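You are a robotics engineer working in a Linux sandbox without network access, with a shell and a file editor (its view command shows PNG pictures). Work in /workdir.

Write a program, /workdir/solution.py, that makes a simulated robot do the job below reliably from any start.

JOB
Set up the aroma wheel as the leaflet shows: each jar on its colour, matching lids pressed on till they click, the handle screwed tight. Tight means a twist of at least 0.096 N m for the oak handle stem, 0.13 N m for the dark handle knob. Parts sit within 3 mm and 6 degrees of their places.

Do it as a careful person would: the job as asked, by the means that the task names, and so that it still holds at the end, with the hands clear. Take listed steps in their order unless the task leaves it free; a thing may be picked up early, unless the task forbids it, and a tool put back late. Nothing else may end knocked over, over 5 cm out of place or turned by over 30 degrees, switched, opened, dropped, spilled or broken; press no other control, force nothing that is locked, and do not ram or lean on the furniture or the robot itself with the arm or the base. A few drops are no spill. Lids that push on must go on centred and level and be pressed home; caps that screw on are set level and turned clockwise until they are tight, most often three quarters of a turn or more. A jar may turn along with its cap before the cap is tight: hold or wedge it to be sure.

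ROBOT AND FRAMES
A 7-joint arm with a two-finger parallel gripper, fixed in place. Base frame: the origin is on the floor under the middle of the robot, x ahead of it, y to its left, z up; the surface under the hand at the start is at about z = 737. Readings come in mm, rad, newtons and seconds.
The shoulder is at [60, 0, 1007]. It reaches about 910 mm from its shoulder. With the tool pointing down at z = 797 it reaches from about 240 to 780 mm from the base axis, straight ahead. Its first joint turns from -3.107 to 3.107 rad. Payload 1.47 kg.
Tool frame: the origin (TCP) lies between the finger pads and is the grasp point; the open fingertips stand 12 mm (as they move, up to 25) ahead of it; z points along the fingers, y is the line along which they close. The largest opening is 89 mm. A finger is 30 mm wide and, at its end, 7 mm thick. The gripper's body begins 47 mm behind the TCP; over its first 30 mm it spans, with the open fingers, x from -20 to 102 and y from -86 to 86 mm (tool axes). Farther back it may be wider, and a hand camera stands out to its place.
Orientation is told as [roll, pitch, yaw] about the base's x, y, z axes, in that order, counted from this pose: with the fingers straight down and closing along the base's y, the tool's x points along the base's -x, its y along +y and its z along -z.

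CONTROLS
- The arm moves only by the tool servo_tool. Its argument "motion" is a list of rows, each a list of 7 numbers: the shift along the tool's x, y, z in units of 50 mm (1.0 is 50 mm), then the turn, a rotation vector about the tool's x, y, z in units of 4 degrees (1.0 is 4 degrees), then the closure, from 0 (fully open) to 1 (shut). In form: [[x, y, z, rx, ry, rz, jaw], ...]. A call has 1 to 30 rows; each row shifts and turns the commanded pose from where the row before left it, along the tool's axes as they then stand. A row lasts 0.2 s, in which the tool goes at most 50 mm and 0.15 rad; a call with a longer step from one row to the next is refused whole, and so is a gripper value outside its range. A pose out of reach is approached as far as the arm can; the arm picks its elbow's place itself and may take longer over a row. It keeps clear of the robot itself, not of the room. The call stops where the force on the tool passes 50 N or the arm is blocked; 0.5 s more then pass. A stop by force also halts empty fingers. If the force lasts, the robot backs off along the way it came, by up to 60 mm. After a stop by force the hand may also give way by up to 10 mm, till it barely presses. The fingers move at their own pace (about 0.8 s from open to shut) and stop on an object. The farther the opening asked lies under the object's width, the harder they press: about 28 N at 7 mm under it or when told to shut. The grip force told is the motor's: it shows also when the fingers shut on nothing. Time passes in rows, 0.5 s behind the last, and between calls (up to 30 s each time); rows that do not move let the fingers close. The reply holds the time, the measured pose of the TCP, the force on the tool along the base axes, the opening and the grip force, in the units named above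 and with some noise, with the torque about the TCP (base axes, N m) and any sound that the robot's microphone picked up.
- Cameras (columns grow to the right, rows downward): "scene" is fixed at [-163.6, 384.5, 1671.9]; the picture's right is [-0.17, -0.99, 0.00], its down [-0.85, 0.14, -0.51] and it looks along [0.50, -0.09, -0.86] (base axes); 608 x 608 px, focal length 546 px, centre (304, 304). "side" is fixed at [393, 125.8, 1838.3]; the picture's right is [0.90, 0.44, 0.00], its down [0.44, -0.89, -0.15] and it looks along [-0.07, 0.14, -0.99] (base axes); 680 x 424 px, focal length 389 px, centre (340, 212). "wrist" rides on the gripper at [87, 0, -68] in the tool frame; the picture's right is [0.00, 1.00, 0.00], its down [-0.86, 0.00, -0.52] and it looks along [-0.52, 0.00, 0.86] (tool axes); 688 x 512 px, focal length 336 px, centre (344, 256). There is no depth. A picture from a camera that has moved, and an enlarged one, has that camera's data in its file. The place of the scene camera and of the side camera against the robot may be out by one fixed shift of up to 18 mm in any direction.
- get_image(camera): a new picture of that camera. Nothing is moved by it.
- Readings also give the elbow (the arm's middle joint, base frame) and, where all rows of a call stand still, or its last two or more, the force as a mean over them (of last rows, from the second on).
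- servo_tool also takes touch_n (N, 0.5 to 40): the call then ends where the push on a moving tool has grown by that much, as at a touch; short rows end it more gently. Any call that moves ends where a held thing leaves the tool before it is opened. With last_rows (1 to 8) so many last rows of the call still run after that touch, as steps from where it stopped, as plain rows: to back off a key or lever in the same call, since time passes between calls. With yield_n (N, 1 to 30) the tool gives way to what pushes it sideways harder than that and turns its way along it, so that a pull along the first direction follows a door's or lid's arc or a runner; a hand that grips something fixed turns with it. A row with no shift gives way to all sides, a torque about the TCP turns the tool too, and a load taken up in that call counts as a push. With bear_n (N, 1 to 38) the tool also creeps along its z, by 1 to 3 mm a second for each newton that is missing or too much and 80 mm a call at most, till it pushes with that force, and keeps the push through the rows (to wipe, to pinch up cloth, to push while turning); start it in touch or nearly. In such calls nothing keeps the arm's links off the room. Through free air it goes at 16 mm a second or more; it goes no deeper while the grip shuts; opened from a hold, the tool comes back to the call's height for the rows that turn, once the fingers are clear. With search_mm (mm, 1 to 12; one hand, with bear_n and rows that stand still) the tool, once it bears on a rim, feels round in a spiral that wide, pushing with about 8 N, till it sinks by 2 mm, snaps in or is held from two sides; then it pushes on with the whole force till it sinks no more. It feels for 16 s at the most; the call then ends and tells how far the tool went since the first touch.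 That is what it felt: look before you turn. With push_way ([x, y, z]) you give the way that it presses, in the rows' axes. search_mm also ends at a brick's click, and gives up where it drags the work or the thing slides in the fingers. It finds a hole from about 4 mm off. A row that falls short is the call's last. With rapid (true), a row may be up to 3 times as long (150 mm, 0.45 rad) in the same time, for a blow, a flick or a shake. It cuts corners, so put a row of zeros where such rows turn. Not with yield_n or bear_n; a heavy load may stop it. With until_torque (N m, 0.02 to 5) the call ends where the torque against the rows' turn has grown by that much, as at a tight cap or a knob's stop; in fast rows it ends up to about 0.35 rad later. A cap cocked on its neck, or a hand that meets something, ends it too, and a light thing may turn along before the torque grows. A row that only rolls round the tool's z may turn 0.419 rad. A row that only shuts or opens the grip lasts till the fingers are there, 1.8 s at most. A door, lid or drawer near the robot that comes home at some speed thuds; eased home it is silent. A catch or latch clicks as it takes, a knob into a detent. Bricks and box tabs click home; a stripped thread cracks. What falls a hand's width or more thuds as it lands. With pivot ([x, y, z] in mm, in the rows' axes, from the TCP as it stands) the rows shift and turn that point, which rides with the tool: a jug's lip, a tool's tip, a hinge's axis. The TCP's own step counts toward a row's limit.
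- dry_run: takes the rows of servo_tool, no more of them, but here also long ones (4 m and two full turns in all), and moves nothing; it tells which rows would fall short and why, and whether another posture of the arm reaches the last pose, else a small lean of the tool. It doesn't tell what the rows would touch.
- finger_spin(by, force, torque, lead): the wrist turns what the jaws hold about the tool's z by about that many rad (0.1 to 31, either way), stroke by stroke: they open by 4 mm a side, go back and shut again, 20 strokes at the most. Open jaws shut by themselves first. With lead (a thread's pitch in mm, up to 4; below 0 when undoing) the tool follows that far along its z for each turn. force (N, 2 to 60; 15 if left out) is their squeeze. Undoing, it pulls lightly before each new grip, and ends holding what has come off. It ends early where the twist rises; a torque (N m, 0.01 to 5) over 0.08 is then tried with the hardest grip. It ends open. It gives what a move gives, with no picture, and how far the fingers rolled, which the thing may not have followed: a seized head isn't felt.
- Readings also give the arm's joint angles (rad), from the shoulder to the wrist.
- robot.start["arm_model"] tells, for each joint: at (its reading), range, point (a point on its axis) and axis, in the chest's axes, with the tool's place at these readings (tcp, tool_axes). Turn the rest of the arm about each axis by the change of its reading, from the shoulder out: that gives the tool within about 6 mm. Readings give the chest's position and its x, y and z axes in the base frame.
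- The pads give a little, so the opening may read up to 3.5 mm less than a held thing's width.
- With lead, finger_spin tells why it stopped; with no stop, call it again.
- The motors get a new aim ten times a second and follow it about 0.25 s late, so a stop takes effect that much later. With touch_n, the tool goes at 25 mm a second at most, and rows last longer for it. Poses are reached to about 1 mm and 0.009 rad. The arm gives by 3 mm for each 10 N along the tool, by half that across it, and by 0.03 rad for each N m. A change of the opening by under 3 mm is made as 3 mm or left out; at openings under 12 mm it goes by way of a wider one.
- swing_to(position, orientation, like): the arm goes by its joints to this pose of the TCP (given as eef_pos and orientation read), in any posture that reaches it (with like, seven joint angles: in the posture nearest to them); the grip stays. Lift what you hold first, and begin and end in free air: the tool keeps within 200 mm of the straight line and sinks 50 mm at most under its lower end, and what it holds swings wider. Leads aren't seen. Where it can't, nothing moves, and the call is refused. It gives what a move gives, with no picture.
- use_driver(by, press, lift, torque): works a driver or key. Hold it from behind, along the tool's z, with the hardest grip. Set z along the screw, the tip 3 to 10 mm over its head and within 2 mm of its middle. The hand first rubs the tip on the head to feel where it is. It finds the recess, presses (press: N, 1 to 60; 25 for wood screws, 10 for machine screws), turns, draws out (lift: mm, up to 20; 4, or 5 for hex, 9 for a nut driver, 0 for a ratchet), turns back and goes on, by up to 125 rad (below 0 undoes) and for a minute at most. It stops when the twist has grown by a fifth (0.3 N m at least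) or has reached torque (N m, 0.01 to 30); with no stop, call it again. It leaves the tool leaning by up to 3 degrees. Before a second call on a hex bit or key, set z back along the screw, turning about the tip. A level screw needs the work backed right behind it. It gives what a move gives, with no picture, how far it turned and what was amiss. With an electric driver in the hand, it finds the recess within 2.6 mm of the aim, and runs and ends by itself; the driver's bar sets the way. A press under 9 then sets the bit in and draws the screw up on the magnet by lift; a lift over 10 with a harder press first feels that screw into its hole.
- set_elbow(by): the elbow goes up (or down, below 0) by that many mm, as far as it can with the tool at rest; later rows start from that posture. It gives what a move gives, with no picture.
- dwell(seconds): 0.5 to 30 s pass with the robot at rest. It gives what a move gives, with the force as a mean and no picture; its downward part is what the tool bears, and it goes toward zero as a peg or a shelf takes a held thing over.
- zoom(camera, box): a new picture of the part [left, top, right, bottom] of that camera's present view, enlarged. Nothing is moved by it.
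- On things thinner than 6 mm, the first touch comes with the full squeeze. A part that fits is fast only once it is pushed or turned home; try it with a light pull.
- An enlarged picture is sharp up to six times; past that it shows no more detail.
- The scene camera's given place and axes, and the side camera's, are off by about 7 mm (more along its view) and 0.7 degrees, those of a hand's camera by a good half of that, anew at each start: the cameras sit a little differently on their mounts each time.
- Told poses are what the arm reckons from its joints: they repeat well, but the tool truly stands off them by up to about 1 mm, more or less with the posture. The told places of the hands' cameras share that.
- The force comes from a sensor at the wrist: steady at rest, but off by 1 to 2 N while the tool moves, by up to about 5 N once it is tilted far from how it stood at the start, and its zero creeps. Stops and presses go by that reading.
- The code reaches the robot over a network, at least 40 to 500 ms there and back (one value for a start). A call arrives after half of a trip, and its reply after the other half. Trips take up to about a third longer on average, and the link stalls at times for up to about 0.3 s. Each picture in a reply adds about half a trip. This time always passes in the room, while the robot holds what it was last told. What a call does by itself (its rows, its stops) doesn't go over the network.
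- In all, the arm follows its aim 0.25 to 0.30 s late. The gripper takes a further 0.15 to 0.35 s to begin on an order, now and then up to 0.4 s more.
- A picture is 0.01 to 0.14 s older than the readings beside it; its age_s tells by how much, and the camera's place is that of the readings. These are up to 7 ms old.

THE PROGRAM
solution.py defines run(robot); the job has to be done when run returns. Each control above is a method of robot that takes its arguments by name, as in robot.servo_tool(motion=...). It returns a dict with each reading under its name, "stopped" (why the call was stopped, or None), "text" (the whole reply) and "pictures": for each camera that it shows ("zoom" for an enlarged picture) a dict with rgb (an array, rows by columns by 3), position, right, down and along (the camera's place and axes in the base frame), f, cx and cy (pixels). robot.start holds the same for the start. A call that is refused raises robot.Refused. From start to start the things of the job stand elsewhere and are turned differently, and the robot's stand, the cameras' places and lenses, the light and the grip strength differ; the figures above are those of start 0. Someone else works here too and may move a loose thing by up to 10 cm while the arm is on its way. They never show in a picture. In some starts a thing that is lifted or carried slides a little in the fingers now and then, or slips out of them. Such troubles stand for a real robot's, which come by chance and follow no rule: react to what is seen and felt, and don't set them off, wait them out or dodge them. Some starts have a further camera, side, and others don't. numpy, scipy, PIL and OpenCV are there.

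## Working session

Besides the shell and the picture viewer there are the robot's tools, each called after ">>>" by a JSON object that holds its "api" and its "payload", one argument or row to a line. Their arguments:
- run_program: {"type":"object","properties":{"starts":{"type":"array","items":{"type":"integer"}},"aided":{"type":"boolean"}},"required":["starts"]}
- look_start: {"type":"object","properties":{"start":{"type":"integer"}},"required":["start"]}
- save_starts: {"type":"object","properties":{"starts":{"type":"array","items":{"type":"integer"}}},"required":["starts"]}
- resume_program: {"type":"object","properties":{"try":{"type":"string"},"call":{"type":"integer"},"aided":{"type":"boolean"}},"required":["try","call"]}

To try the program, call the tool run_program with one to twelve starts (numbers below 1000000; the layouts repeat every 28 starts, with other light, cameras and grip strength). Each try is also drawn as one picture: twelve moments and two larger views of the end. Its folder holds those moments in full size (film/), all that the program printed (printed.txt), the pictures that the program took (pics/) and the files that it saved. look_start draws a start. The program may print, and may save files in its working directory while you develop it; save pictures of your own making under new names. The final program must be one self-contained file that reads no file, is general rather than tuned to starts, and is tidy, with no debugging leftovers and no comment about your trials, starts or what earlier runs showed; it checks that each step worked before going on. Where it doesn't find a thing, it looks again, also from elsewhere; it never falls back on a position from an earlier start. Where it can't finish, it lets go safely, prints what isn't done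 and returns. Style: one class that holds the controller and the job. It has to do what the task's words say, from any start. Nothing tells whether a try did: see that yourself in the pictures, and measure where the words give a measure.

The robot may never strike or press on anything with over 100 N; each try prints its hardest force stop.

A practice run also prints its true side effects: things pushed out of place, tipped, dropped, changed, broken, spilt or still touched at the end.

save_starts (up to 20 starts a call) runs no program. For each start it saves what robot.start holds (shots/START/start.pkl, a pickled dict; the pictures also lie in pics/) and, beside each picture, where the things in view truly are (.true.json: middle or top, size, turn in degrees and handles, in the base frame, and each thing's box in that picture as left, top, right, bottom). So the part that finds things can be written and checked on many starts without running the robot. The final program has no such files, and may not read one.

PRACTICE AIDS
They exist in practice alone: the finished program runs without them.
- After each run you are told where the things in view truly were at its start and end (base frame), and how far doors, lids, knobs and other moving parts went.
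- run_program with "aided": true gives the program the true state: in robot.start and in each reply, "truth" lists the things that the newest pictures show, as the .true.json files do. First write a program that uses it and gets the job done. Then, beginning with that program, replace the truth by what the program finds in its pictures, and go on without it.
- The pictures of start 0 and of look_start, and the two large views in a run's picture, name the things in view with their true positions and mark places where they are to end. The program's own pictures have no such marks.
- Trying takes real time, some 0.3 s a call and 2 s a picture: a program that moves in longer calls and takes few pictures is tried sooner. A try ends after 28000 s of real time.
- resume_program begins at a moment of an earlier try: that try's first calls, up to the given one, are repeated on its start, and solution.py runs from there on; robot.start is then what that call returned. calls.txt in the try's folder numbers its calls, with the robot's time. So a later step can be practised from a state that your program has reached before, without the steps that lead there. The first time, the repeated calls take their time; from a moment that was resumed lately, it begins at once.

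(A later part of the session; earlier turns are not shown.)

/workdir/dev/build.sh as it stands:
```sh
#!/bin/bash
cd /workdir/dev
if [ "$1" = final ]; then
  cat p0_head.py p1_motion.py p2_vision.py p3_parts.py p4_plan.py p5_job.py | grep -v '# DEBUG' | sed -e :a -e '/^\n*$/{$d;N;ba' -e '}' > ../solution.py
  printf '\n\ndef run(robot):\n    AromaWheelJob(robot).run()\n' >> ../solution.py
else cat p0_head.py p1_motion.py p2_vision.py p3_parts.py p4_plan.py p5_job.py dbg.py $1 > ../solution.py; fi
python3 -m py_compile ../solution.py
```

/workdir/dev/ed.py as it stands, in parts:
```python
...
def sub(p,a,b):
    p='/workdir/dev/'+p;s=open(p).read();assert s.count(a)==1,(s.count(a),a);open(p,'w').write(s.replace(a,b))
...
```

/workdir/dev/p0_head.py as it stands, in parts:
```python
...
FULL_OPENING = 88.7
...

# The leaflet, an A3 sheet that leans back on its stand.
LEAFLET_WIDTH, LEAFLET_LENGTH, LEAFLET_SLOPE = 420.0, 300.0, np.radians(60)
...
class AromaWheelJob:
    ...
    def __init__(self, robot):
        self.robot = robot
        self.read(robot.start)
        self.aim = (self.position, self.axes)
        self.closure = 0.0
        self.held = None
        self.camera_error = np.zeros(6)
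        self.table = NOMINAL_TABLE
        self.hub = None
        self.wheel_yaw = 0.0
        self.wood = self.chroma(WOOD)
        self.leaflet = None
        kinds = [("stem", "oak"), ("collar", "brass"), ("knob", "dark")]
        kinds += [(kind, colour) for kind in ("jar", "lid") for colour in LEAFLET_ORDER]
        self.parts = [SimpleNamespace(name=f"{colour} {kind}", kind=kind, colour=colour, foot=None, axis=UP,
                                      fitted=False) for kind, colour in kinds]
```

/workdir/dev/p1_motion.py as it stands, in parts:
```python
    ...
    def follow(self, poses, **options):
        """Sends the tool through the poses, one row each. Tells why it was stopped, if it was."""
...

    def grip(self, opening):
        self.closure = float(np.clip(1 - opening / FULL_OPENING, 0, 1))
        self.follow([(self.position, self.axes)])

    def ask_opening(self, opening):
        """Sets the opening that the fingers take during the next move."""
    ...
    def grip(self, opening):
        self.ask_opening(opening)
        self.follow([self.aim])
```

```bash
cd /workdir/dev && cat p4_plan.py p5_job.py dbg.py ed.py data.py; cat /tmp/a.py
```

```text
    # ------------------------------------------------------------------ keeping track

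    def loose_parts(self):
        return [part for part in self.parts if not part.fitted and (self.held is None or part is not self.held.part)]

    def sweep(self, offset=0.0, farther=0.0):
        """Wide views all along the table."""
        self.ask_opening(14)
        angles = bearing(self.hub - SHOULDER) + offset + np.array([-0.8, -0.4, 0.0, 0.4, 0.8])
        radius = np.clip(span(self.hub - SHOULDER) + 50, 520, 590) + farther
        if bearing(self.position - SHOULDER) > angles[2]:
            angles = angles[::-1]
        return [self.look_over(angle, radius) for angle in angles]

    def take_stock(self, views):
        for part in self.loose_parts():
            part.foot = None
        for part in self.loose_parts()[::-1]:
            self.find(part, views, self.hub, 640)

    def survey(self):
        """Finds the wheel, calibrates the hand camera on it, and finds the leaflet and the parts."""
        self.ask_opening(FULL_OPENING)
        self.find_wheel()
        top, outward = self.hub + UP * WHEEL_HEIGHT, bearing(self.hub - SHOULDER)
        near_views = [self.look_at(top, outward + side, lean, 235)
                      for side, lean in ((1.6, 0.0), (0.8, 0.4), (0.0, 0.0), (-1.6, 0.0))]
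        wide_views = self.sweep()
        if not self.calibrate(near_views, wide_views):
            raise RuntimeError("the pictures of the wheel do not agree")
        self.learn_wood(near_views)
        self.find_leaflet(wide_views)
        self.take_stock(wide_views)
        for part in self.parts:
            if part.foot is None:
                self.look_for(part)

    def look_for(self, part):
        """Looks for a part that is not where it was thought to be: first round there, then all over the table."""
        centre = self.position if part.foot is None else part.foot
        part.foot = None
        self.ask_opening(14)
        radius = np.clip(span(centre - SHOULDER), 400, 640)
        views = [self.look_over(bearing(centre - SHOULDER) + side, radius) for side in (-0.2, 0.2)]
        self.update_parts(views, centre, 300)
        if self.find(part, views, centre, 300):
            return True
        for offset, farther in ((0.0, 60.0), (0.2, -90.0)):
            self.take_stock(self.sweep(offset, farther))
            if part.foot is not None:
                return True
        return False

    def update_parts(self, views, centre, reach):
        """Notes the new places of those loose parts round the centre that the views no longer show in place."""
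        for part in self.loose_parts():
            if part.foot is not None and span(part.foot - centre) < reach:
                if self.likeness(part, views, part.foot[None], part.axis)[0] < 0.5:
                    self.find(part, views, part.foot, 160)

    def seat(self, colour):
        """The middle of that colour's ring, on the wheel's face."""
        angle = self.wheel_yaw + (SECTORS.index(colour) + 0.5) * np.pi / 4
        return self.hub + level(angle) * SEAT_CIRCLE + UP * WHEEL_HEIGHT

    def home(self, part):
        """Where the part's foot belongs."""
        if part.kind in HANDLE_LEVELS:
            return self.hub + UP * HANDLE_LEVELS[part.kind]
        return self.seat(part.colour) + UP * (LID_LEVEL if part.kind == "lid" else 0)

    def track_wheel(self, view, pose=None):
        """Refits the wheel to what the view shows of its print. Tells whether it was about where expected."""
        pose = np.r_[self.hub + UP * WHEEL_HEIGHT, self.wheel_yaw] if pose is None else pose
        clear = view.clear.copy()
        for part in self.parts:
            if part.fitted:
                self.fill(clear, self.project(view, self.body_points(part.kind, part.foot, UP, share=1.2)), 0)
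        if self.held:
            self.fill(clear, self.project(view, self.body_points(self.held.part.kind, *self.held_pose(), share=1.3)), 0)
        view = SimpleNamespace(**{**vars(view), "clear": clear})
        expected = self.sample(clear, self.project(view, self.wheel_print(pose)[0][None])).sum()
        pose, agreeing = self.fit_wheel(view, pose, (8, 5, 3, 2))
        self.wheel_quality = (agreeing, int(expected))  # DEBUG
        if agreeing < max(50, 0.5 * expected):
            return False
        self.hub, self.wheel_yaw = np.r_[pose[:2], self.table], pose[3]
        for part in self.parts:
            if part.fitted:
                part.foot = self.home(part)
        return True

    def look_for_wheel(self):
        for side in (0.0, 0.25, -0.25):
            view = self.look_at(self.hub, bearing(self.hub - SHOULDER) + side, 0.4, 380)
            _, middle, yaw = self.spot_wheel([view], self.hub, 280, 2.0)
            if self.track_wheel(view, np.r_[middle, yaw]):
                return
        raise RuntimeError("the wheel was lost from sight")

    def held_pose(self):
        """The held part's foot and axis in the base frame."""
        return self.position + self.axes @ self.held.foot, self.axes @ self.held.axis

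    def check_hold(self):
        if abs(self.opening + 1.5 - 2 * radius_of(self.held.part.kind)) > 4:
            raise RuntimeError(f"the {self.held.part.name} is not in the fingers")

    def track_held(self, view):
        """Measures how the held part sits in the fingers, where it may have slid."""
        self.check_hold()
        kind, (foot, axis) = self.held.part.kind, self.held_pose()
        close = self.magnify(view, self.outline(kind, foot, axis, view.origin)[0])
        close.clear[:] = 1
        self.dbg_held = self.fit_part(close, kind, foot, axis, self.axes.T, self.axes[:, 1])  # DEBUG

    # ------------------------------------------------------------------ planning

    def moving_points(self, opening):
        """Points on the hand and on what it holds, in the tool frame."""
        points = hand_points(round(opening))
        if self.held:
            points = np.vstack([points, self.body_points(self.held.part.kind, self.held.foot, self.held.axis)])
        return points

    def room(self, points, ignore=()):
        """How far each point is from the wheel, the leaflet and the parts."""
        gaps = [self.leaflet_distance(points), cylinder_distance(points, self.hub, UP, WHEEL_RADIUS, WHEEL_HEIGHT),
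                cylinder_distance(points, self.hub, UP, SEAT_CIRCLE + 20, WHEEL_HEIGHT + SEAT_HEIGHT)]
        low, high = points.min(axis=0) - 130, points.max(axis=0) + 130
        gaps += [cylinder_distance(points, part.foot, part.axis, radius_of(part.kind), height_of(part.kind))
                 for part in self.parts if part.foot is not None and not any(part is other for other in ignore)
                 and (low < part.foot).all() and (part.foot < high).all()]
        return np.min(gaps, axis=0)

    def clearance(self, position, axes, opening, ignore=()):
        """The least room round the hand and forearm in a pose; below zero where it hits or is hard to take."""
        arm = posture(position, axes)
        if not (arm.easy and posture(position + UP * 70, axes).easy):
            return -100.0
        local = hand_points(round(opening))
        links = [arm.flange, arm.wrist] + [arm.wrist - arm.forearm * length for length in (70, 140)]
        points = np.vstack([position + local @ axes.T, links])
        margins = np.r_[np.where(local[:, 2] < -30, 3.0, 0.0), np.full(len(links), 70.0)]
        over_table = (points[:, 2] - self.table - margins)[margins > 0]
        return min((self.room(points, ignore) - margins).min(), over_table.min())

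    def standing_grasp(self, part, heading, lean):
        """The tool pose that takes a standing part by its wall."""
        axes = hand_axes(heading, lean)
        aside = min(10.0, 30 * lean)
        height = max(GRIP_LEVELS[part.kind], 1.8 + (16 - aside) * np.sin(lean))
        if part.kind in ("jar", "stem"):
            aside = -10 * np.tan(lean)
        return part.foot + UP * height - axes @ [-aside, 0, tip_ahead(2 * radius_of(part.kind))], axes

    def plan_standing_grasp(self, part):
        """The pose and opening with the most room, leaning only where the part is too far to be taken from above."""
        outward, width = bearing(part.foot - SHOULDER), 2 * radius_of(part.kind)
        options = []
        for lean in (0.0, 0.2, 0.35, 0.5, 0.65, 0.8, 0.95):
            for roll in np.arange(-2.7, 2.71, 0.15):
                pose = self.standing_grasp(part, outward + roll, lean)
                for gap in (18, 9):
                    room = min(self.clearance(*pose, width + gap, [part]), gap / 2 + 1)
                    options.append((room - abs(roll) * 0.8 - lean * 4, room, pose, width + gap))
            _, room, pose, opening = max(options, key=lambda option: option[0])
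            if room > 3.5:
                break
        if room < 0.5:
            raise RuntimeError(f"there is no room to take the {part.name}")
        return pose, opening

    def lying_grasp(self, part, pitch, sway, flipped):
        """The tool pose that takes a lying part, pitched toward its top and swayed round its axis."""
        radius = radius_of(part.kind)
        axes = turn(part.axis * sway) @ hand_axes(bearing(-part.axis), pitch) @ turn(UP * np.pi * flipped)
        centre = part.foot + part.axis * LYING_GRIP_LEVELS[part.kind]
        tips = np.array([(x, y, 0) for x in (-16, 16) for y in (-radius - 13, radius + 13)])
        depth = min(12.0, (radius - 1.8 + (tips @ axes[2]).min()) / -axes[2, 2])
        return centre + axes[:, 2] * (depth - tip_ahead(2 * radius)), axes

    def free_spots(self, near):
        """Places on the table, among where the parts were laid out, with the most room first."""
        cells = self.grid(self.hub, 460, 20.0).reshape(-1, 3)
        radii = span(cells - SHOULDER)
        inside = np.array([cv2.pointPolygonTest(self.work_area, tuple(cell[:2]), True) > 20 for cell in cells])
        cells = cells[inside & (radii > 330) & (radii < 660)]
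        room = self.room(cells + UP * 10)
        order = np.argsort(span(cells - near) / 15 - np.minimum(room, 85))
        spots = []
        for cell in cells[order[room[order] > 35]]:
            if all(span(cell - spot) > 45 for spot in spots):
                spots.append(cell)
        return spots[:10]

    @staticmethod
    def pose_for(hold, foot, axis, heading):
        """The tool pose, turned least from pointing down with that heading, that puts a held part so."""
        axes = hand_axes(heading)
        axes = turn(turn_between(axes @ hold.axis, axis)) @ axes
        return foot - axes @ hold.foot, axes

    @staticmethod
    def hold_of(part, position, axes):
        return SimpleNamespace(part=part, foot=axes.T @ (part.foot - position), axis=axes.T @ part.axis)

    def plan_set_down(self, hold, spots):
        """(merit, pose) for standing a part, so held, on one of the spots."""
        best = (-np.inf, None)
        for rank, spot in enumerate(spots):
            for roll in np.arange(-3.0, 3.1, 0.3):
                pose = self.pose_for(hold, spot, UP, bearing(spot - SHOULDER) + roll)
                room = self.clearance(*pose, 2 * radius_of(hold.part.kind) + 20, [hold.part])
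                merit = min(room, 20) - rank - abs(posture(*pose).roll)
                if room > 4 and merit > best[0]:
                    best = (merit, pose)
            if best[0] > 16 - rank:
                break
        return best

    def plan_lying_grasp(self, part):
        """The pose and opening to take a lying part so that it can be stood up on the table."""
        opening, options = 2 * radius_of(part.kind) + 14, []
        for pitch in np.radians([45, 55, 35, 25, 65, 15]):
            for sway in np.radians([0, 10, -10, 18, -18]):
                for flipped in (0, 1):
                    pose = self.lying_grasp(part, pitch, sway, flipped)
                    room = self.clearance(*pose, opening, [part])
                    if room > 2:
                        options.append((min(room, 10) - 10 * abs(pitch - 0.8) - 20 * abs(sway), pose))
        spots = self.free_spots(part.foot)
        for _, pose in sorted(options, key=lambda option: -option[0]):
            if self.plan_set_down(self.hold_of(part, *pose), spots)[1] is not None:
                return pose, opening
        raise RuntimeError(f"there is no room to take the {part.name}")

    # ------------------------------------------------------------------ taking and putting

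    def pick(self, part):
        """Takes a loose part after a fresh look at it, and lifts it."""
        for _ in range(6):
            if part.foot is None and not self.look_for(part):
                break
            standing = part.axis[2] > 0.5
            (position, axes), opening = (self.plan_standing_grasp if standing else self.plan_lying_grasp)(part)
            hold, foot, axis = self.hold_of(part, position, axes), part.foot, part.axis
            lowest = position[2] + (hand_points(round(opening)) @ axes[2]).min() - self.table
            above = max(62, height_of(part.kind) * axis[2] + 12) - lowest
            self.ask_opening(opening)
            self.travel(position + UP * above, axes)
            view = self.shoot()
            if not self.find(part, [view], foot, 130):
                self.look_for(part)
                continue
            self.update_parts([view], foot, 220)
            axes = turn(turn_between(axis, part.axis)) @ axes
            position = part.foot - axes @ hold.foot
            if span(part.foot - foot) > 10 or part.axis @ axis < 0.98 or self.clearance(position, axes, opening, [part]) < 0:
                continue
            self.move(position + UP * (above - 4), axes)
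            if self.feel(position, axes, 6, step=5) and self.position[2] > position[2] + 2.5:
                self.move(position + UP * above, axes)
                self.look_for(part)
                continue
            self.grip(2 * radius_of(part.kind) - 10)
            self.held, part.foot = self.hold_of(part, self.position, self.axes), None
            self.held.foot[1] = 0.0
            self.held.axis = unit(self.held.axis * [1, 0, 1])
            self.check_hold()
            self.move(position + UP * above, axes)
            self.check_hold()
            return
        raise RuntimeError(f"the {part.name} could not be found and taken")

    def release(self, gap):
        """Opens by that much, notes where the part stands and lifts the fingers clear of it."""
        part = self.held.part
        part.foot, part.axis = self.held_pose()
        self.held = None
        self.grip(2 * radius_of(part.kind) + gap)

    def stand_on_table(self):
        """Stands the held part on a free spot within easy reach."""
        part = self.held.part
        _, pose = self.plan_set_down(self.held, self.free_spots(self.position))
        if pose is None:
            raise RuntimeError(f"there is no room to stand the {part.name}")
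        position, axes = pose
        self.travel(position + UP * 60, axes)
        self.track_held(self.shoot())
        self.move(position + UP * 10, axes)
        if not self.feel(position - UP * 8, axes, 4, step=1.5):
            raise RuntimeError(f"the {part.name} did not meet the table")
        self.release(20)
        part.foot, part.axis = np.r_[part.foot[:2], self.table], UP

    def take_upright(self, part):
        """Ends holding the part from straight above, by way of the table if it lay or was too far for that."""
        for _ in range(4):
            self.pick(part)
            if self.held.axis[2] < -0.99:
                return
            self.stand_on_table()
        raise RuntimeError(f"the {part.name} would not stand")

    def fitting_heading(self, part):
        """Which way the camera points while the part is put in place: away from the handle where it can."""
        home = self.home(part)
        outward = bearing(home - SHOULDER)
        if part.kind in HANDLE_LEVELS:
            return outward
        return outward + np.clip(wrap(bearing(home - self.hub) - outward), 0.1 - ROLL_LIMIT, ROLL_LIMIT - 0.1)

    def bring(self, part):
        """Brings the held part to just over where it enters its place. Gives the tool pose that has it home."""
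        entry = ENTRY_DEPTHS[part.kind]
        for _ in range(3):
            heading = self.fitting_heading(part)
            self.travel(*self.pose_for(self.held, self.home(part) + UP * (entry + 25), UP, heading))
            view = self.shoot()
            self.track_held(view)
            if self.track_wheel(view):
                position, axes = self.pose_for(self.held, self.home(part), UP, heading)
                self.settle(position + UP * (entry + 4), axes)
                return position, axes
            self.look_for_wheel()
        raise RuntimeError("the wheel was lost from sight")

    # ------------------------------------------------------------------ the job

    def fit(self, part):
        self.take_upright(part)
        position, axes = self.bring(part)
        self.feel(position - UP * 4, axes, 6, step=2)
        print(part.name, 'rest', round(self.position[2] - position[2], 1))  # DEBUG
        if part.kind in ("stem", "knob"):
            for _ in range(3):
                self.read(self.robot.finger_spin(by=25, force=20, torque=TIGHT[part.kind] * 1.3, lead=1.25))
                self.correct_aim(1.0)
                print(round(self.position[2] - position[2], 1), self.reply['stopped'])  # DEBUG
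                if self.reply['stopped']:
                    break
        if part.kind == "lid":
            self.feel(position - UP * 14, axes, 35, step=1.5)
            print(round(self.position[2] - position[2], 1))  # DEBUG
        self.release(9)
        part.fitted, part.foot, part.axis = True, self.home(part), UP

    def run(self):
        self.survey()
        places = [part.foot for part in self.parts if part.foot is not None]
        places += list(self.hub + level(np.arange(12) * np.pi / 6) * WHEEL_RADIUS)
        self.work_area = cv2.convexHull(np.array(places, dtype=np.float32)[:, :2].copy())
        for part in self.parts:
            self.fit(part)
        self.look_for_wheel()


import pickle, time, traceback, sys
class Spy:
    def __init__(s, robot):
        s._r = robot; s.start = robot.start; s.Refused = robot.Refused; s.n = 0; s.f = open('trace.txt', 'w')
    def __getattr__(s, name):
        fn = getattr(s._r, name)
        def call(**kw):
            o = fn(**kw); s.n += 1
            st = [f.name for f in traceback.extract_stack()[:-1] if f.name not in ('follow', 'run', 'w', '<module>', 'main', '<listcomp>')][-3:]
            skip = ('clock', 'eef_pos', 'orientation', 'contact_force', 'torque', 'width', 'finger_force', 'joint', 'elbow', 'chest', 'taken')
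            extra = ' | '.join(l for l in o['text'].split('\n') if not l.startswith(skip) and 'f, cx and cy' not in l)
            a = {k: (len(v) if k == 'motion' else v) for k, v in kw.items() if k not in ('camera', 'box')}
            vals = [o[k] for k in ('clock', 'eef_pos', 'contact_force', 'torque', 'width', 'finger_force') if k in o]
            if 'joint angles' in o: vals.append([round(o['joint angles'][k], 1) for k in (2, 4, 5, 6)])
            print(s.n, '>'.join(st), name if name != 'servo_tool' else '', ' '.join(f'{k[:5]}={v}' for k, v in a.items()), *[str(v).replace(' ', '') for v in vals], extra, file=s.f, flush=True)
            return o
        return call

def run(robot):
    np.set_printoptions(suppress=True, precision=2, linewidth=200)
    spy = Spy(robot); j = AromaWheelJob(spy); t = time.time(); log = []
    def say(*a): print('  #', *a, file=spy.f, flush=True)
    mv = j.make_view
    def make_view(p, h):
        v = mv(p, h); q = dict(p); q.pop('rgb')
        log.append(pickle.dumps(dict(pic=q, hand=h, n=spy.n, state={k: x for k, x in vars(j).items() if k not in ('robot', 'reply') and not callable(x)})))
        return v
    j.make_view = make_view
    def hook(name, after):
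        if not hasattr(j, name): return
        fn = getattr(j, name)
        def w(*a, **k):
            r = fn(*a, **k); after(r, *a); return r
        setattr(j, name, w)
    hook('find', lambda r, p, *a: say('find', p.name, r, '%.2f %.2f' % (p.score, p.agree), p.foot, p.axis if p.axis[2] < .9 else ''))
    hook('track_wheel', lambda r, *a: say('wheel', r, j.hub, '%.1f' % np.degrees(j.wheel_yaw), j.wheel_quality))
    hook('calibrate', lambda r, *a: say('calib', r, j.hub, '%.1f' % np.degrees(j.wheel_yaw), j.camera_error[:3], j.camera_error[3:] * 1000))
    hook('track_held', lambda r, *a: say('held', j.held.part.name, j.held.foot, j.held.axis, 'seen', j.axes.T @ (j.dbg_held[0] - j.position), j.axes.T @ j.dbg_held[1], *j.dbg_held[2:]))
    try:
        j.run()
    except Exception:
        print(traceback.format_exc()[-900:])
    pickle.dump(log, open('log.pkl', 'wb')); print('real s', round(time.time() - t))
import re
def sub(p,a,b):
    p='/workdir/dev/'+p;s=open(p).read();assert s.count(a)==1,(s.count(a),a);open(p,'w').write(s.replace(a,b))
def method(p,text):
    """replace the method(s) of that name, or append"""
    p='/workdir/dev/'+p;s=open(p).read();text=text.strip('\n')+'\n\n'
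    name=re.search(r'def (\w+)',text).group(1)
    m=re.search(r'(    @staticmethod\n)?    def %s\(.*?\n\n(?=    def |    @|    # -|\Z)'%name,s,re.S)
    open(p,'w').write(s[:m.start()]+text+s[m.end():] if m else s+text)
def drop(p,name):
    p='/workdir/dev/'+p;s=open(p).read()
    m=re.search(r'(    @staticmethod\n)?    def %s\(.*?\n\n(?=    def |    @|    # -|\Z)'%name,s,re.S)
    open(p,'w').write(s[:m.start()]+s[m.end():])
import sys,pickle,glob,json;sys.path[:0]=['/workdir','/workdir/dev']
from solution import *
from stats import truth
def load(d):
    D=pickle.load(open(d+'/log.pkl','rb'));i=int(d.split('start')[1])
    j=AromaWheelJob(SimpleNamespace(start=pickle.load(open(f'/workdir/shots/{i%28}/start.pkl','rb'))))
    j.camera_error=D['err'];j.hub=D['hub'];j.wheel_yaw=D['yaw'];j.table=j.hub[2]
    def view(k):
        e=D['log'][k];j.position,j.axes,j.opening=e['p'],e['R'],e['w'];return j.make_view(e['pic'],e['hand'])
    return j,view,D,i
import sys,time;sys.path.insert(0,'dev')
from data import *
for d in sorted(glob.glob('runs/006_*')):
    j,view,D,i=load(d);N=[view(k) for k in range(-9,-5)];V=[view(k) for k in range(-5,0)];j.calibrate(N,V);j.learn_wood(N);j.find_leaflet(V);j.take_stock(V)
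    print(i,round(posture(*j.aim).roll,2),j.robot.start['joint angles'][6],[(p.name,round(p.score,2),round(p.agree,2)) for p in j.parts if p.agree<.6 or p.kind=='stem'])
    places = [part.foot for part in j.parts if part.foot is not None]+list(j.hub + level(np.arange(12) * np.pi / 6) * WHEEL_RADIUS)
    j.work_area = cv2.convexHull(np.array(places, dtype=np.float32)[:, :2].copy());t=time.time();o=[]
    for p in j.parts:
        if p.foot is None: continue
        try:
            pose,w=(j.plan_lying_grasp if p.axis[2]<.5 else j.plan_standing_grasp)(p);o.append('%.0f/%.0f'%(j.clearance(*pose,w,[p]),np.degrees(np.arccos(-pose[1][2,2]))))
        except RuntimeError as e: o.append(str(e))
        p.foot=None
    print('   ',*o,round(time.time()-t,1))
```

```bash
cd /workdir/dev && python3 - <<'E'
from ed import *
sub('p0_head.py','''# The leaflet, an A3''','''GRIP_LEVELS = {"jar": 18.0, "lid": 2.5, "collar": 1.8, "knob": 5.0, "stem": 45.0}
LYING_GRIP_LEVELS = {"stem": 50.0, "jar": 27.0, "knob": 15.0}
HANDLE_LEVELS = {"stem": 21.0, "collar": 97.0, "knob": 106.0}
LID_LEVEL = 40.0
ENTRY_DEPTHS = {"stem": 16.0, "collar": 20.0, "knob": 11.0, "jar": 12.0, "lid": 10.0}
TIGHT = {"stem": 0.096, "knob": 0.13}

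# The leaflet, an A3''')
sub('p0_head.py','''        self.leaflet = None
''','''        self.leaflet = None
        self.work_area = None
''')
sub('p1_motion.py','''    def grip(self, opening):
        self.closure = float(np.clip(1 - opening / FULL_OPENING, 0, 1))
        self.follow([(self.position, self.axes)])

''','')
E
./build.sh && cd /workdir && python3 /tmp/a.py
```

```text
12 2.44 -2.433 [('oak stem', np.float64(0.62), np.float64(0.98)), ('purple jar', np.float64(0.51), 0)]
    there is no room to take the oak stem 14/0 44/0 49/20 24/0 28/0 31/0 53/0 70/0 70/0 45/20 22/0 55/11 18/0 55/0 25/0 33/0 55/0 1.0
17 2.16 -2.159 [('oak stem', np.float64(0.75), np.float64(0.91)), ('yellow jar', np.float64(0.78), np.float64(0.29)), ('white jar', np.float64(0.61), np.float64(0.12))]
    14/45 39/20 37/0 27/0 19/0 70/0 12/0 70/0 67/11 48/0 55/0 44/0 34/20 55/0 37/0 21/0 55/0 0.9
19 2.42 -2.417 [('oak stem', np.float64(0.71), np.float64(0.9))]
    9/35 28/0 46/0 14/0 19/11 30/0 17/0 70/0 11/0 70/0 45/0 13/0 47/0 55/0 43/11 55/11 55/0 15/11 55/0 1.2
2 1.68 -1.682 [('oak stem', np.float64(0.75), np.float64(0.97))]
    19/46 55/0 39/0 24/0 41/0 70/0 22/0 27/0 68/0 66/0 50/0 38/0 15/0 21/0 52/0 21/0 35/0 55/0 55/0 1.2
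22 2.92 -2.377 [('oak stem', np.float64(0.66), np.float64(0.75)), ('red jar', np.float64(0.68), np.float64(0.12))]
    8/25 46/0 18/0 21/0 28/0 21/0 70/0 54/0 70/0 54/0 37/20 25/0 55/0 10/0 55/0 55/0 29/11 54/0 1.2
9 2.09 -2.089 [('oak stem', np.float64(0.69), np.float64(0.9)), ('dark knob', np.float64(0.93), np.float64(0.47))]
    12/35 55/0 55/20 13/0 24/0 15/0 70/0 14/11 38/0 70/0 29/0 55/0 22/0 48/0 30/0 13/0 20/0 55/0 48/37 1.3
```

>>> {"api": "run_program", "payload": {
  "starts": [2],
  "aided": true
}}

```text
start 2: the program ran to its end; ended at 521 s after 137 calls; force stops 0; side effects: none; picture: runs/008_start2/film.png
truly, at the start (base frame, mm): aroma wheel middle [431.0, 341.0, 757.0], turned 52.0 degrees; lemon aroma jar middle [226.0, 552.0, 764.0], turned 54.0 degrees; apple aroma jar middle [70.0, 461.0, 764.0], turned -62.0 degrees; peach aroma jar middle [239.0, 389.0, 764.0], turned 162.0 degrees; rose aroma jar middle [182.0, 462.0, 764.0], turned 172.0 degrees; cherry aroma jar middle [324.0, 180.0, 764.0], turned -168.0 degrees; plum aroma jar middle [256.0, 490.0, 764.0], turned 99.0 degrees; violet aroma jar middle [209.0, 310.0, 764.0], turned -160.0 degrees; vanilla aroma jar middle [453.0, 544.0, 764.0], turned -3.0 degrees; brass collar middle [724.0, 99.0, 743.0], turned -54.0 degrees; yellow jar lid middle [449.0, 112.0, 747.0], turned 14.0 degrees; green jar lid middle [509.0, 90.0, 747.0], turned -55.0 degrees; orange jar lid middle [642.0, 398.0, 747.0], turned -74.0 degrees; pink jar lid middle [585.0, 223.0, 747.0], turned -170.0 degrees; red jar lid middle [609.0, -63.0, 747.0], turned 20.0 degrees; purple jar lid middle [594.0, 71.0, 747.0], turned 55.0 degrees
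truly, at the end (base frame, mm): aroma wheel middle [431.0, 341.0, 757.0], turned 52.0 degrees; lemon aroma jar middle [226.0, 552.0, 764.0], turned 54.0 degrees; apple aroma jar middle [70.0, 461.0, 764.0], turned -62.0 degrees; peach aroma jar middle [239.0, 389.0, 764.0], turned 162.0 degrees; rose aroma jar middle [182.0, 462.0, 764.0], turned 172.0 degrees; cherry aroma jar middle [324.0, 180.0, 764.0], turned -168.0 degrees; plum aroma jar middle [256.0, 490.0, 764.0], turned 99.0 degrees; violet aroma jar middle [209.0, 310.0, 764.0], turned -160.0 degrees; vanilla aroma jar middle [453.0, 544.0, 764.0], turned -3.0 degrees; brass collar middle [431.0, 341.0, 842.0], turned -24.0 degrees; yellow jar lid middle [449.0, 112.0, 747.0], turned 14.0 degrees; green jar lid middle [509.0, 90.0, 747.0], turned -55.0 degrees; orange jar lid middle [642.0, 398.0, 747.0], turned -74.0 degrees; pink jar lid middle [585.0, 223.0, 747.0], turned -170.0 degrees; red jar lid middle [609.0, -63.0, 747.0], turned 20.0 degrees; purple jar lid middle [594.0, 71.0, 747.0], turned 55.0 degrees
oak stem rest 7.6
6.2 None
6.0 the twist at the wrist rose to the torque asked for
brass collar rest 1.3
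dark knob rest 8.8
6.4 None
3.7 None
3.3 the twist at the wrist rose to the torque asked for
Traceback (most recent call last):
  File "solution.py", line 1112, in run
    j.run()
    ~~~~~^^
  File "solution.py", line 1069, in run
    self.fit(part)
    ~~~~~~~~^^^^^^
  File "solution.py", line 1046, in fit
    self.take_upright(part)
    ~~~~~~~~~~~~~~~~~^^^^^^
  File "solution.py", line 1014, in take_upright
    self.pick(part)
    ~~~~~~~~~^^^^^^
  File "solution.py", line 987, in pick
    raise RuntimeError(f"the {part.name} could not be found and taken")
RuntimeError: the pink jar could not be found and taken

real s 495
```

```bash
cd /workdir/runs/008_start2 && cut -c1-260 trace.txt | sed -n 20,200p
```

```text
20 look_over>look_at>shoot get_image  
  # calib True [431.06 340.74 740.17] 51.9 [-0.35  0.69  9.8 ] [ 1.28  1.36 -4.04]
  # find red lid True 1.00 1.00 [609.48 -62.86 740.17] 
  # find purple lid True 1.00 1.00 [594.89  71.03 740.17] 
  # find blue lid True 1.00 1.00 [658.38   9.63 740.17] 
  # find white lid True 0.99 1.00 [554.5  138.21 740.17] 
  # find yellow lid True 1.00 1.00 [448.65 111.94 740.17] 
  # find green lid True 1.00 1.00 [509.05  90.43 740.17] 
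  # find orange lid True 1.00 0.96 [642.25 398.84 740.17] 
  # find pink lid True 0.99 1.00 [585.55 222.66 740.17] 
  # find red jar False 0.07 0.00 None 
  # find purple jar True 0.87 0.81 [256.48 490.15 740.17] 
  # find blue jar True 0.90 0.55 [209.46 309.6  740.17] 
  # find white jar True 0.99 1.00 [453.19 543.82 740.17] 
  # find yellow jar True 0.95 0.86 [225.21 553.27 740.17] 
  # find green jar True 0.82 1.00 [ 69.66 460.86 740.17] 
  # find orange jar True 0.94 0.91 [238.96 389.03 740.17] 
  # find pink jar True 0.68 0.77 [183.04 461.45 740.17] 
  # find dark knob False 0.93 0.21 None 
  # find brass collar True 1.00 1.00 [723.74  99.99 740.17] 
  # find oak stem True 0.74 0.97 [270.75 653.35 753.17] [ 0.96 -0.29  0.  ]
21 look_over>look_at>travel  motio=6 46.8 [171.5,490.9,1077.8] [0.2,-0.1,0.1] [0.02,0.06,0.05] 13.6 0.1 [-0.4,-0.2,0.7,0.2] mean force: [0.44, -0.37, 0.05]
22 look_over>look_at>shoot get_image  
23 look_over>look_at>travel  motio=9 49.5 [-28.0,495.3,1078.4] [0.1,-0.3,0.1] [0.03,0.06,0.05] 13.6 0.0 [-0.2,-0.1,0.7,0.1] mean force: [-0.31, -0.26, 0.0]
24 look_over>look_at>shoot get_image  
  # find dark knob True 0.62 0.45 [102.09 285.53 756.17] [1.   0.08 0.  ]
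25 look_over>look_at>travel  motio=6 54.1 [71.5,478.2,1078.0] [0.0,-0.1,0.0] [0.01,0.04,0.03] 13.6 0.0 [-0.3,-0.2,0.7,0.1] mean force: [0.37, -0.29, -0.06]
26 look_over>look_at>shoot get_image  
27 look_over>look_at>travel  motio=9 56.9 [-116.2,444.9,1078.2] [0.1,0.0,0.1] [0.0,0.06,0.05] 13.6 0.2 [-0.1,-0.1,0.7,0.1] mean force: [-0.25, -0.07, 0.11]
28 look_over>look_at>shoot get_image  
  # find dark knob False 0.22 0.00 [102.09 285.53 756.17] [1.   0.08 0.  ]
  # find red jar False 0.00 0.00 None 
29 look_over>look_at>travel  motio=10 60.1 [76.8,589.2,1078.4] [0.1,-0.3,0.0] [0.04,0.06,0.05] 13.6 0.0 [-0.3,0.0,0.7,0.0] mean force: [0.58, 0.05, 0.2]
30 look_over>look_at>shoot get_image  
31 look_over>look_at>travel  motio=9 62.8 [304.5,536.3,1077.5] [0.1,-0.1,0.2] [0.0,0.05,0.04] 13.6 0.1 [-0.5,0.0,0.7,-0.0] mean force: [0.43, -0.37, 0.19]
32 look_over>look_at>shoot get_image  
33 look_over>look_at>travel  motio=9 65.5 [494.1,397.8,1077.3] [0.0,-0.3,0.3] [0.04,0.02,0.02] 13.6 0.1 [-0.6,0.0,0.7,-0.0] mean force: [0.24, -0.54, 0.27]
34 look_over>look_at>shoot get_image  
35 look_over>look_at>travel  motio=9 68.2 [614.5,197.9,1077.3] [0.0,-0.2,0.1] [0.04,0.01,0.02] 13.6 0.1 [-0.7,0.0,0.7,-0.0] mean force: [0.11, -0.53, 0.03]
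36 look_over>look_at>shoot get_image  
37 look_over>look_at>travel  motio=9 70.9 [647.2,-34.4,1078.0] [0.1,-0.1,0.2] [0.03,-0.01,-0.01] 13.6 0.0 [-0.9,0.0,0.7,-0.0] mean force: [-0.02, -0.55, 0.19]
38 look_over>look_at>shoot get_image  
  # find red lid True 1.00 0.98 [609.64 -62.25 740.17] 
  # find purple lid True 1.00 1.00 [594.6   70.96 740.17] 
  # find blue lid True 1.00 0.98 [658.66   9.85 740.17] 
  # find white lid True 0.98 0.98 [554.32 138.57 740.17] 
  # find yellow lid True 0.76 0.50 [448.83 113.04 740.17] 
  # find green lid True 1.00 1.00 [508.75  91.45 740.17] 
  # find orange lid True 1.00 1.00 [642.24 399.22 740.17] 
  # find pink lid True 0.98 1.00 [585.47 222.87 740.17] 
  # find red jar False 0.27 0.00 None 
  # find purple jar True 0.78 0.90 [256.04 489.93 740.17] 
  # find blue jar True 0.94 0.89 [209.18 309.8  740.17] 
  # find white jar True 0.97 0.97 [453.71 543.64 740.17] 
  # find yellow jar True 0.97 0.71 [225.74 552.85 740.17] 
  # find green jar True 0.73 0.96 [ 69.71 460.74 740.17] 
  # find orange jar True 0.82 0.58 [240.11 390.07 740.17] 
  # find pink jar True 0.89 0.96 [182.34 462.09 740.17] 
  # find dark knob True 0.91 0.98 [649.55 245.95 740.17] 
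  # find brass collar True 1.00 1.00 [723.71  99.79 740.17] 
  # find oak stem True 0.72 0.91 [270.58 652.8  753.17] [ 0.96 -0.28  0.  ]
39 look_over>look_at>travel  motio=8 82.5 [494.7,62.6,1077.7] [0.0,-0.2,0.1] [0.05,0.0,0.0] 13.6 0.0 [-0.5,-0.5,0.8,0.3] mean force: [-0.63, -0.04, -0.13]
40 look_over>look_at>shoot get_image  
41 look_over>look_at>travel  motio=9 85.2 [436.2,226.7,1077.5] [0.1,-0.1,-0.1] [0.03,0.01,0.0] 13.6 0.0 [-0.4,-0.3,0.8,0.3] mean force: [-0.09, 0.26, -0.07]
42 look_over>look_at>shoot get_image  
43 look_over>look_at>travel  motio=9 87.9 [317.7,355.9,1078.4] [0.0,-0.1,0.0] [0.04,0.02,0.02] 13.6 0.0 [-0.3,-0.2,0.8,0.2] mean force: [-0.29, -0.03, -0.01]
44 look_over>look_at>shoot get_image  
45 look_over>look_at>travel  motio=9 90.7 [159.0,427.3,1078.2] [0.0,-0.2,0.0] [0.04,0.03,0.03] 13.6 0.1 [-0.1,-0.1,0.8,0.1] mean force: [-0.35, -0.14, -0.03]
46 look_over>look_at>shoot get_image  
47 look_over>look_at>travel  motio=9 93.4 [-16.3,432.4,1078.2] [0.2,-0.3,0.0] [0.04,0.07,0.04] 13.6 0.1 [0.0,0.0,0.8,-0.0] mean force: [-0.31, -0.33, -0.01]
48 look_over>look_at>shoot get_image  
  # find red lid True 1.00 1.00 [609.13 -62.58 740.17] 
  # find purple lid True 1.00 1.00 [594.38  71.65 740.17] 
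  # find blue lid True 1.00 1.00 [658.4    9.96 740.17] 
  # find white lid True 0.99 1.00 [554.24 139.08 740.17] 
  # find yellow lid True 1.00 0.98 [448.47 112.03 740.17] 
  # find green lid True 1.00 1.00 [508.64  91.15 740.17] 
  # find orange lid True 1.00 1.00 [641.96 398.66 740.17] 
  # find pink lid True 1.00 1.00 [585.86 222.86 740.17] 
  # find red jar True 0.68 0.92 [323.57 180.16 740.17] 
  # find purple jar True 0.96 0.77 [255.96 490.57 740.17] 
  # find blue jar True 0.82 0.92 [208.79 309.98 740.17] 
  # find white jar True 1.00 1.00 [453.17 543.69 740.17] 
  # find yellow jar True 0.94 0.74 [226.53 552.05 740.17] 
  # find green jar True 0.85 0.80 [ 70.17 461.04 740.17] 
  # find orange jar True 0.99 0.76 [239.1  389.09 740.17] 
  # find pink jar True 0.86 1.00 [182.47 461.88 740.17] 
  # find dark knob True 0.95 1.00 [649.1  246.38 740.17] 
  # find brass collar True 1.00 0.96 [723.01 100.12 740.17] 
  # find oak stem True 0.79 0.98 [269.88 653.27 753.17] [ 0.96 -0.29  0.  ]
49 take_upright>pick>travel  motio=21 107.2 [337.0,628.4,834.6] [0.1,-0.2,-0.4] [0.06,0.1,0.06] 39.7 0.0 [-0.2,1.0,1.5,-2.3] 
50 take_upright>pick>shoot get_image  
  # find oak stem True 0.69 0.92 [270.68 653.24 753.17] [ 0.96 -0.29  0.  ]
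  # find pink jar False 0.00 0.00 [182.47 461.88 740.17] 
  # find white jar False 0.00 0.00 [453.17 543.69 740.17] 
  # find purple jar False 0.00 0.00 [255.96 490.57 740.17] 
51 take_upright>pick>move  motio=2 109.0 [337.9,628.7,830.9] [0.0,-0.1,-0.4] [0.05,0.09,0.08] 39.7 0.1 [-0.2,1.0,1.5,-2.3] 
52 take_upright>pick>feel  motio=12 touch=6 112.1 [338.2,629.0,775.6] [0.0,-0.3,-0.4] [0.06,0.08,0.06] 39.7 0.1 [-0.2,1.0,1.4,-2.3] 
53 take_upright>pick>grip  motio=1 114.3 [338.2,629.0,775.6] [0.0,-0.3,-0.3] [0.07,0.09,0.05] 24.5 25.6 [-0.2,1.0,1.4,-2.3] mean force: [-0.03, -0.19, -0.36]
54 take_upright>pick>move  motio=4 115.8 [338.1,628.0,834.2] [-0.1,0.0,-0.8] [0.03,0.08,0.08] 24.5 25.6 [-0.2,1.0,1.5,-2.3] 
55 take_upright>stand_on_table>travel  motio=21 120.7 [310.6,591.8,872.0] [-0.3,-0.1,-0.7] [0.05,-0.12,0.0] 24.5 25.8 [-0.9,0.0,1.4,-1.4] 
56 take_upright>stand_on_table>shoot get_image  
57 stand_on_table>track_held>magnify zoom  
  # held oak stem [34.58  0.   66.73] [-0.71 -0.   -0.71] seen [31.99  0.18 69.59] [-0.63 -0.   -0.77] 0.8015873015873016
58 take_upright>stand_on_table>move  motio=4 122.7 [310.9,592.1,821.7] [-0.3,-0.1,-0.8] [0.04,-0.14,0.01] 24.5 25.7 [-0.9,0.1,1.3,-1.3] 
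59 take_upright>stand_on_table>feel  motio=12 touch=4 125.5 [310.8,591.9,810.3] [-0.1,-0.3,0.2] [0.02,-0.17,0.02] 24.5 25.7 [-0.9,0.1,1.3,-1.3] stopped in row 11: the force on the tool changed by as much as was asked; the commanded pose now lies on the row's l
60 stand_on_table>release>grip  motio=1 127.0 [310.8,591.9,810.3] [-0.2,-0.1,-0.4] [0.04,-0.13,0.0] 46.5 0.1 [-0.9,0.1,1.3,-1.3] mean force: [-0.18, -0.22, -0.29]
61 take_upright>pick>travel  motio=20 131.8 [330.3,580.3,870.4] [-0.2,-0.1,-0.5] [0.02,-0.02,0.0] 43.7 0.0 [-0.9,0.7,1.3,-0.4] 
62 take_upright>pick>shoot get_image  
  # find oak stem True 0.86 0.83 [333.05 580.49 740.17] 
  # find pink jar False 0.52 0.00 [182.47 461.88 740.17] 
  # find yellow jar True 0.61 0.53 [227.51 554.05 740.17] 
  # find purple jar False 0.59 0.23 [255.96 490.57 740.17] 
63 take_upright>pick>move  motio=2 133.9 [332.9,580.0,866.6] [-0.1,-0.2,-0.4] [0.03,-0.02,0.0] 43.7 0.1 [-0.9,0.7,1.3,-0.4] 
64 take_upright>pick>feel  motio=12 touch=6 137.0 [332.9,580.6,809.6] [-0.2,-0.3,-0.4] [0.03,-0.01,0.0] 43.7 0.0 [-0.9,0.8,1.2,-0.4] 
65 take_upright>pick>grip  motio=1 138.4 [332.9,580.6,810.1] [-0.2,-0.2,-0.1] [0.04,-0.03,0.01] 24.8 20.7 [-0.9,0.8,1.2,-0.4] mean force: [-0.21, -0.25, -0.27]
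66 take_upright>pick>move  motio=5 140.1 [333.0,579.7,871.6] [-0.1,-0.2,-0.9] [0.03,-0.02,0.0] 24.8 21.0 [-0.9,0.7,1.3,-0.4] 
67 fit>bring>travel  motio=11 143.0 [431.0,340.3,871.5] [-0.2,-0.1,-0.9] [0.01,-0.03,0.0] 24.8 21.4 [-1.3,0.7,1.0,-0.5] 
68 fit>bring>shoot get_image  
69 bring>track_held>magnify zoom  
  # held oak stem [-0.04  0.   69.93] [-0.  0. -1.] seen [ 3.78 -0.09 63.87] [-0.03 -0.   -1.  ] 0.5403225806451613
  # wheel True [430.94 341.1  740.17] 52.0 (256, 299)
70 bring>settle>move  motio=3 144.8 [431.0,341.6,851.0] [-0.3,-0.2,-0.7] [0.02,-0.03,0.0] 24.8 21.0 [-1.2,0.7,1.0,-0.5] 
71 _run_code>fit>feel  motio=12 touch=6 147.3 [431.4,341.3,838.7] [-0.2,-0.5,-0.2] [-0.01,-0.05,0.0] 24.8 20.3 [-1.2,0.7,1.0,-0.5] stopped in row 9: the force on the tool changed by as much as was asked; the commanded pose now lies on the row's line, as far al
72 _run_module_as_main>_run_code>fit finger_spin by=25 force=20 torqu=0.12480000000000001 lead=1.25 212.0 [431.1,340.8,837.3] [-0.3,-0.3,-0.8] [0.04,-0.04,0.0] 37.5 0.2 [-1.1,0.6,0.9,3.1] mean force: [-0.29, -0.25, -0.91] | fingers rolled: 19.199 | strokes: 7
73 _run_module_as_main>_run_code>fit finger_spin by=25 force=20 torqu=0.12480000000000001 lead=1.25 248.7 [431.2,340.2,837.1] [-0.2,-0.5,-1.0] [0.07,-0.03,0.01] 36.3 0.1 [-0.5,0.2,0.8,1.9] mean force: [-0.1, -0.47, -0.9] | fingers rolled: 5.201 | strokes: 4 | 
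74 fit>release>grip  motio=1 249.6 [431.2,340.2,837.1] [-0.1,-0.5,-0.9] [0.07,-0.01,0.0] 36.3 0.1 [-0.5,0.2,0.8,1.9] mean force: [-0.09, -0.51, -0.9]
75 take_upright>pick>travel  motio=19 254.2 [723.2,101.8,822.8] [0.0,-0.7,-0.8] [0.09,0.01,0.0] 62.3 0.1 [-0.3,0.2,1.1,-0.1] 
76 take_upright>pick>shoot get_image  
  # find brass collar True 1.00 0.85 [724.12 100.11 740.17] 
  # find pink lid True 0.78 0.48 [585.84 222.14 740.17] 
  # find blue lid False 0.00 0.00 [658.4    9.96 740.17] 
  # find red lid False 0.31 0.00 [609.13 -62.58 740.17] 
77 take_upright>pick>move  motio=2 255.6 [724.8,100.9,818.9] [-0.1,-0.4,-0.9] [0.06,-0.02,0.0] 62.9 0.0 [-0.3,0.2,1.1,-0.1] 
78 take_upright>pick>feel  motio=11 touch=6 258.5 [724.4,100.9,766.7] [-0.2,-0.5,-0.8] [0.07,-0.03,0.01] 62.3 0.1 [-0.3,0.3,1.0,-0.1] 
79 take_upright>pick>grip  motio=1 259.8 [724.4,100.8,766.8] [-0.1,-0.8,-0.8] [0.04,-0.03,0.01] 44.0 24.6 [-0.3,0.3,1.0,-0.1] mean force: [-0.18, -0.67, -0.78]
80 take_upright>pick>move  motio=4 261.4 [724.4,100.0,822.6] [-0.3,-0.5,-2.1] [0.08,-0.04,0.0] 44.0 25.3 [-0.3,0.2,1.1,-0.1] 
81 fit>bring>travel  motio=16 265.3 [431.3,341.3,908.6] [-0.1,-0.6,-2.0] [0.09,-0.03,0.0] 44.0 24.9 [-0.1,0.0,1.0,-0.0] mean force: [-0.54, -0.44, -1.85]
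82 fit>bring>shoot get_image  
83 bring>track_held>magnify zoom  
  # held brass collar [-0.39  0.   26.62] [ 0. -0. -1.] seen [-2.27  0.01 29.22] [ 0.01  0.   -1.  ] 0.8913043478260869
  # wheel True [430.83 340.99 740.17] 51.9 (286, 301)
84 bring>settle>move  motio=3 267.1 [431.6,341.4,887.6] [-0.3,-0.5,-1.9] [0.06,-0.04,0.0] 44.0 25.1 [-0.1,0.0,0.9,-0.0] 
85 _run_code>fit>feel  motio=14 touch=6 270.7 [432.0,342.1,865.1] [0.0,-0.4,-0.7] [0.07,-0.02,0.01] 44.0 24.3 [-0.1,0.0,0.9,-0.0] stopped in row 14: the force on the tool changed by as much as was asked; the commanded pose now lies on the row's line, as far al
86 fit>release>grip  motio=1 272.0 [431.9,342.1,865.1] [-0.1,-0.5,-0.9] [0.08,-0.01,0.01] 53.3 0.0 [-0.1,0.0,0.9,-0.0] mean force: [-0.03, -0.55, -0.82]
87 take_upright>pick>travel  motio=12 275.2 [648.2,245.4,824.2] [-0.2,-0.7,-0.9] [0.1,-0.04,0.0] 49.9 0.0 [-0.2,0.1,1.0,-0.1] 
88 take_upright>pick>shoot get_image  
  # find dark knob True 1.00 1.00 [650.43 246.38 740.17] 
  # find orange lid False 0.36 0.00 [641.96 398.66 740.17] 
  # find green lid False 0.00 0.00 [508.64  91.15 740.17] 
  # find white lid False 0.00 0.00 [554.24 139.08 740.17] 
  # find purple lid True 0.79 0.71 [595.44  72.87 740.17] 
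89 take_upright>pick>move  motio=2 276.6 [649.6,246.0,820.2] [-0.3,-0.6,-0.9] [0.08,-0.05,0.0] 49.9 0.1 [-0.2,0.1,1.0,-0.1] 
90 take_upright>pick>feel  motio=11 touch=6 279.5 [649.9,245.5,770.0] [-0.1,-0.5,-0.9] [0.07,-0.01,0.01] 49.9 0.1 [-0.2,0.2,0.9,-0.1] 
91 take_upright>pick>grip  motio=1 281.0 [650.0,245.6,770.2] [0.0,-0.5,-0.7] [0.08,0.0,0.0] 31.6 22.2 [-0.2,0.2,0.9,-0.1] mean force: [-0.05, -0.49, -0.85]
92 take_upright>pick>move  motio=4 282.5 [650.0,245.8,825.9] [0.0,-0.6,-1.3] [0.08,-0.01,0.0] 31.6 22.6 [-0.2,0.2,1.0,-0.1] 
93 fit>bring>travel  motio=12 285.6 [430.7,340.2,912.6] [0.1,-0.6,-1.2] [0.1,-0.01,0.0] 31.6 22.2 [-0.1,0.0,1.0,-0.0] mean force: [-0.56, -0.54, -1.19]
94 fit>bring>shoot get_image  
95 bring>track_held>magnify zoom  
  # held dark knob [ 0.64  0.   30.03] [ 0.  0. -1.] seen [-1.7  -0.3  33.05] [-0.04 -0.   -1.  ] 0.8275862068965517
  # wheel True [430.72 340.79 740.17] 51.9 (281, 293)
96 bring>settle>move  motio=3 287.5 [430.2,340.3,891.9] [0.0,-0.6,-1.1] [0.07,0.0,0.01] 31.6 22.3 [-0.0,0.0,0.9,-0.0] 
97 _run_code>fit>feel  motio=10 touch=6 289.6 [431.1,340.6,885.0] [0.3,-0.5,-0.5] [0.09,-0.05,-0.01] 31.6 22.3 [-0.0,0.0,0.9,-0.0] stopped in row 7: the force on the tool changed by as much as was asked; the commanded pose now lies on the row's line, as far al
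98 _run_module_as_main>_run_code>fit finger_spin by=25 force=20 torqu=0.169 lead=1.25 356.6 [430.7,340.3,882.6] [-0.1,-0.4,-0.9] [0.07,-0.02,0.01] 47.7 0.0 [0.0,-0.0,0.9,2.8] mean force: [-0.13, -0.36, -0.86] | fingers rolled: 18.5 | strokes: 7
99 _run_module_as_main>_run_code>fit finger_spin by=25 force=20 torqu=0.169 lead=1.25 421.6 [431.0,340.4,879.9] [0.0,-0.6,-1.0] [0.08,0.01,0.0] 47.7 0.1 [0.1,-0.0,0.9,2.6] mean force: [-0.01, -0.6, -1.02] | fingers rolled: 15.533 | strokes: 6
100 _run_module_as_main>_run_code>fit finger_spin by=25 force=20 torqu=0.169 lead=1.25 457.4 [431.3,340.5,879.5] [-0.1,-0.5,-1.3] [0.06,-0.02,0.01] 47.7 0.1 [0.3,-0.1,0.9,0.4] mean force: [-0.21, -0.52, -1.29] | fingers rolled: 3.752 | strokes: 4 | stopped: th
101 fit>release>grip  motio=1 458.6 [431.3,340.5,879.5] [-0.2,-0.6,-1.3] [0.08,-0.02,0.0] 41.5 0.1 [0.3,-0.1,0.9,0.4] mean force: [-0.17, -0.55, -1.31]
102 take_upright>pick>travel  motio=16 462.5 [182.4,462.2,824.3] [0.1,-0.5,-1.2] [0.08,0.01,0.0] 50.5 0.0 [0.6,-0.2,0.7,0.2] 
103 take_upright>pick>shoot get_image  
  # find pink jar False 0.50 0.00 [182.47 461.88 740.17] 
104 look_over>look_at>travel  motio=12 466.0 [261.0,406.2,1077.9] [0.3,-0.5,-1.2] [0.15,0.03,0.06] 13.6 0.1 [0.4,0.3,0.8,-0.2] mean force: [0.38, -0.65, -0.91]
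105 look_over>look_at>shoot get_image  
106 look_over>look_at>travel  motio=9 468.7 [86.8,452.2,1077.9] [0.4,-0.4,-1.2] [0.14,0.09,0.07] 13.6 0.1 [0.5,0.4,0.8,-0.3] mean force: [0.03, -0.46, -1.21]
107 look_over>look_at>shoot get_image  
  # find pink jar True 0.89 0.91 [181.48 462.73 740.17] 
108 take_upright>pick>travel  motio=12 472.8 [181.0,462.5,824.1] [0.2,-0.6,-1.1] [0.09,0.02,-0.01] 50.5 0.0 [0.6,-0.2,0.7,0.2] 
109 take_upright>pick>shoot get_image  
  # find pink jar False 0.51 0.00 [181.48 462.73 740.17] 
110 look_over>look_at>travel  motio=12 476.3 [260.0,407.4,1078.2] [0.2,-0.5,-1.2] [0.15,0.02,0.05] 13.6 0.1 [0.4,0.3,0.8,-0.2] mean force: [0.21, -0.61, -0.98]
111 look_over>look_at>shoot get_image  
112 look_over>look_at>travel  motio=9 479.0 [85.3,452.7,1078.3] [0.2,-0.5,-1.4] [0.16,0.07,0.05] 13.6 0.0 [0.5,0.4,0.8,-0.3] mean force: [-0.16, -0.42, -1.39]
```

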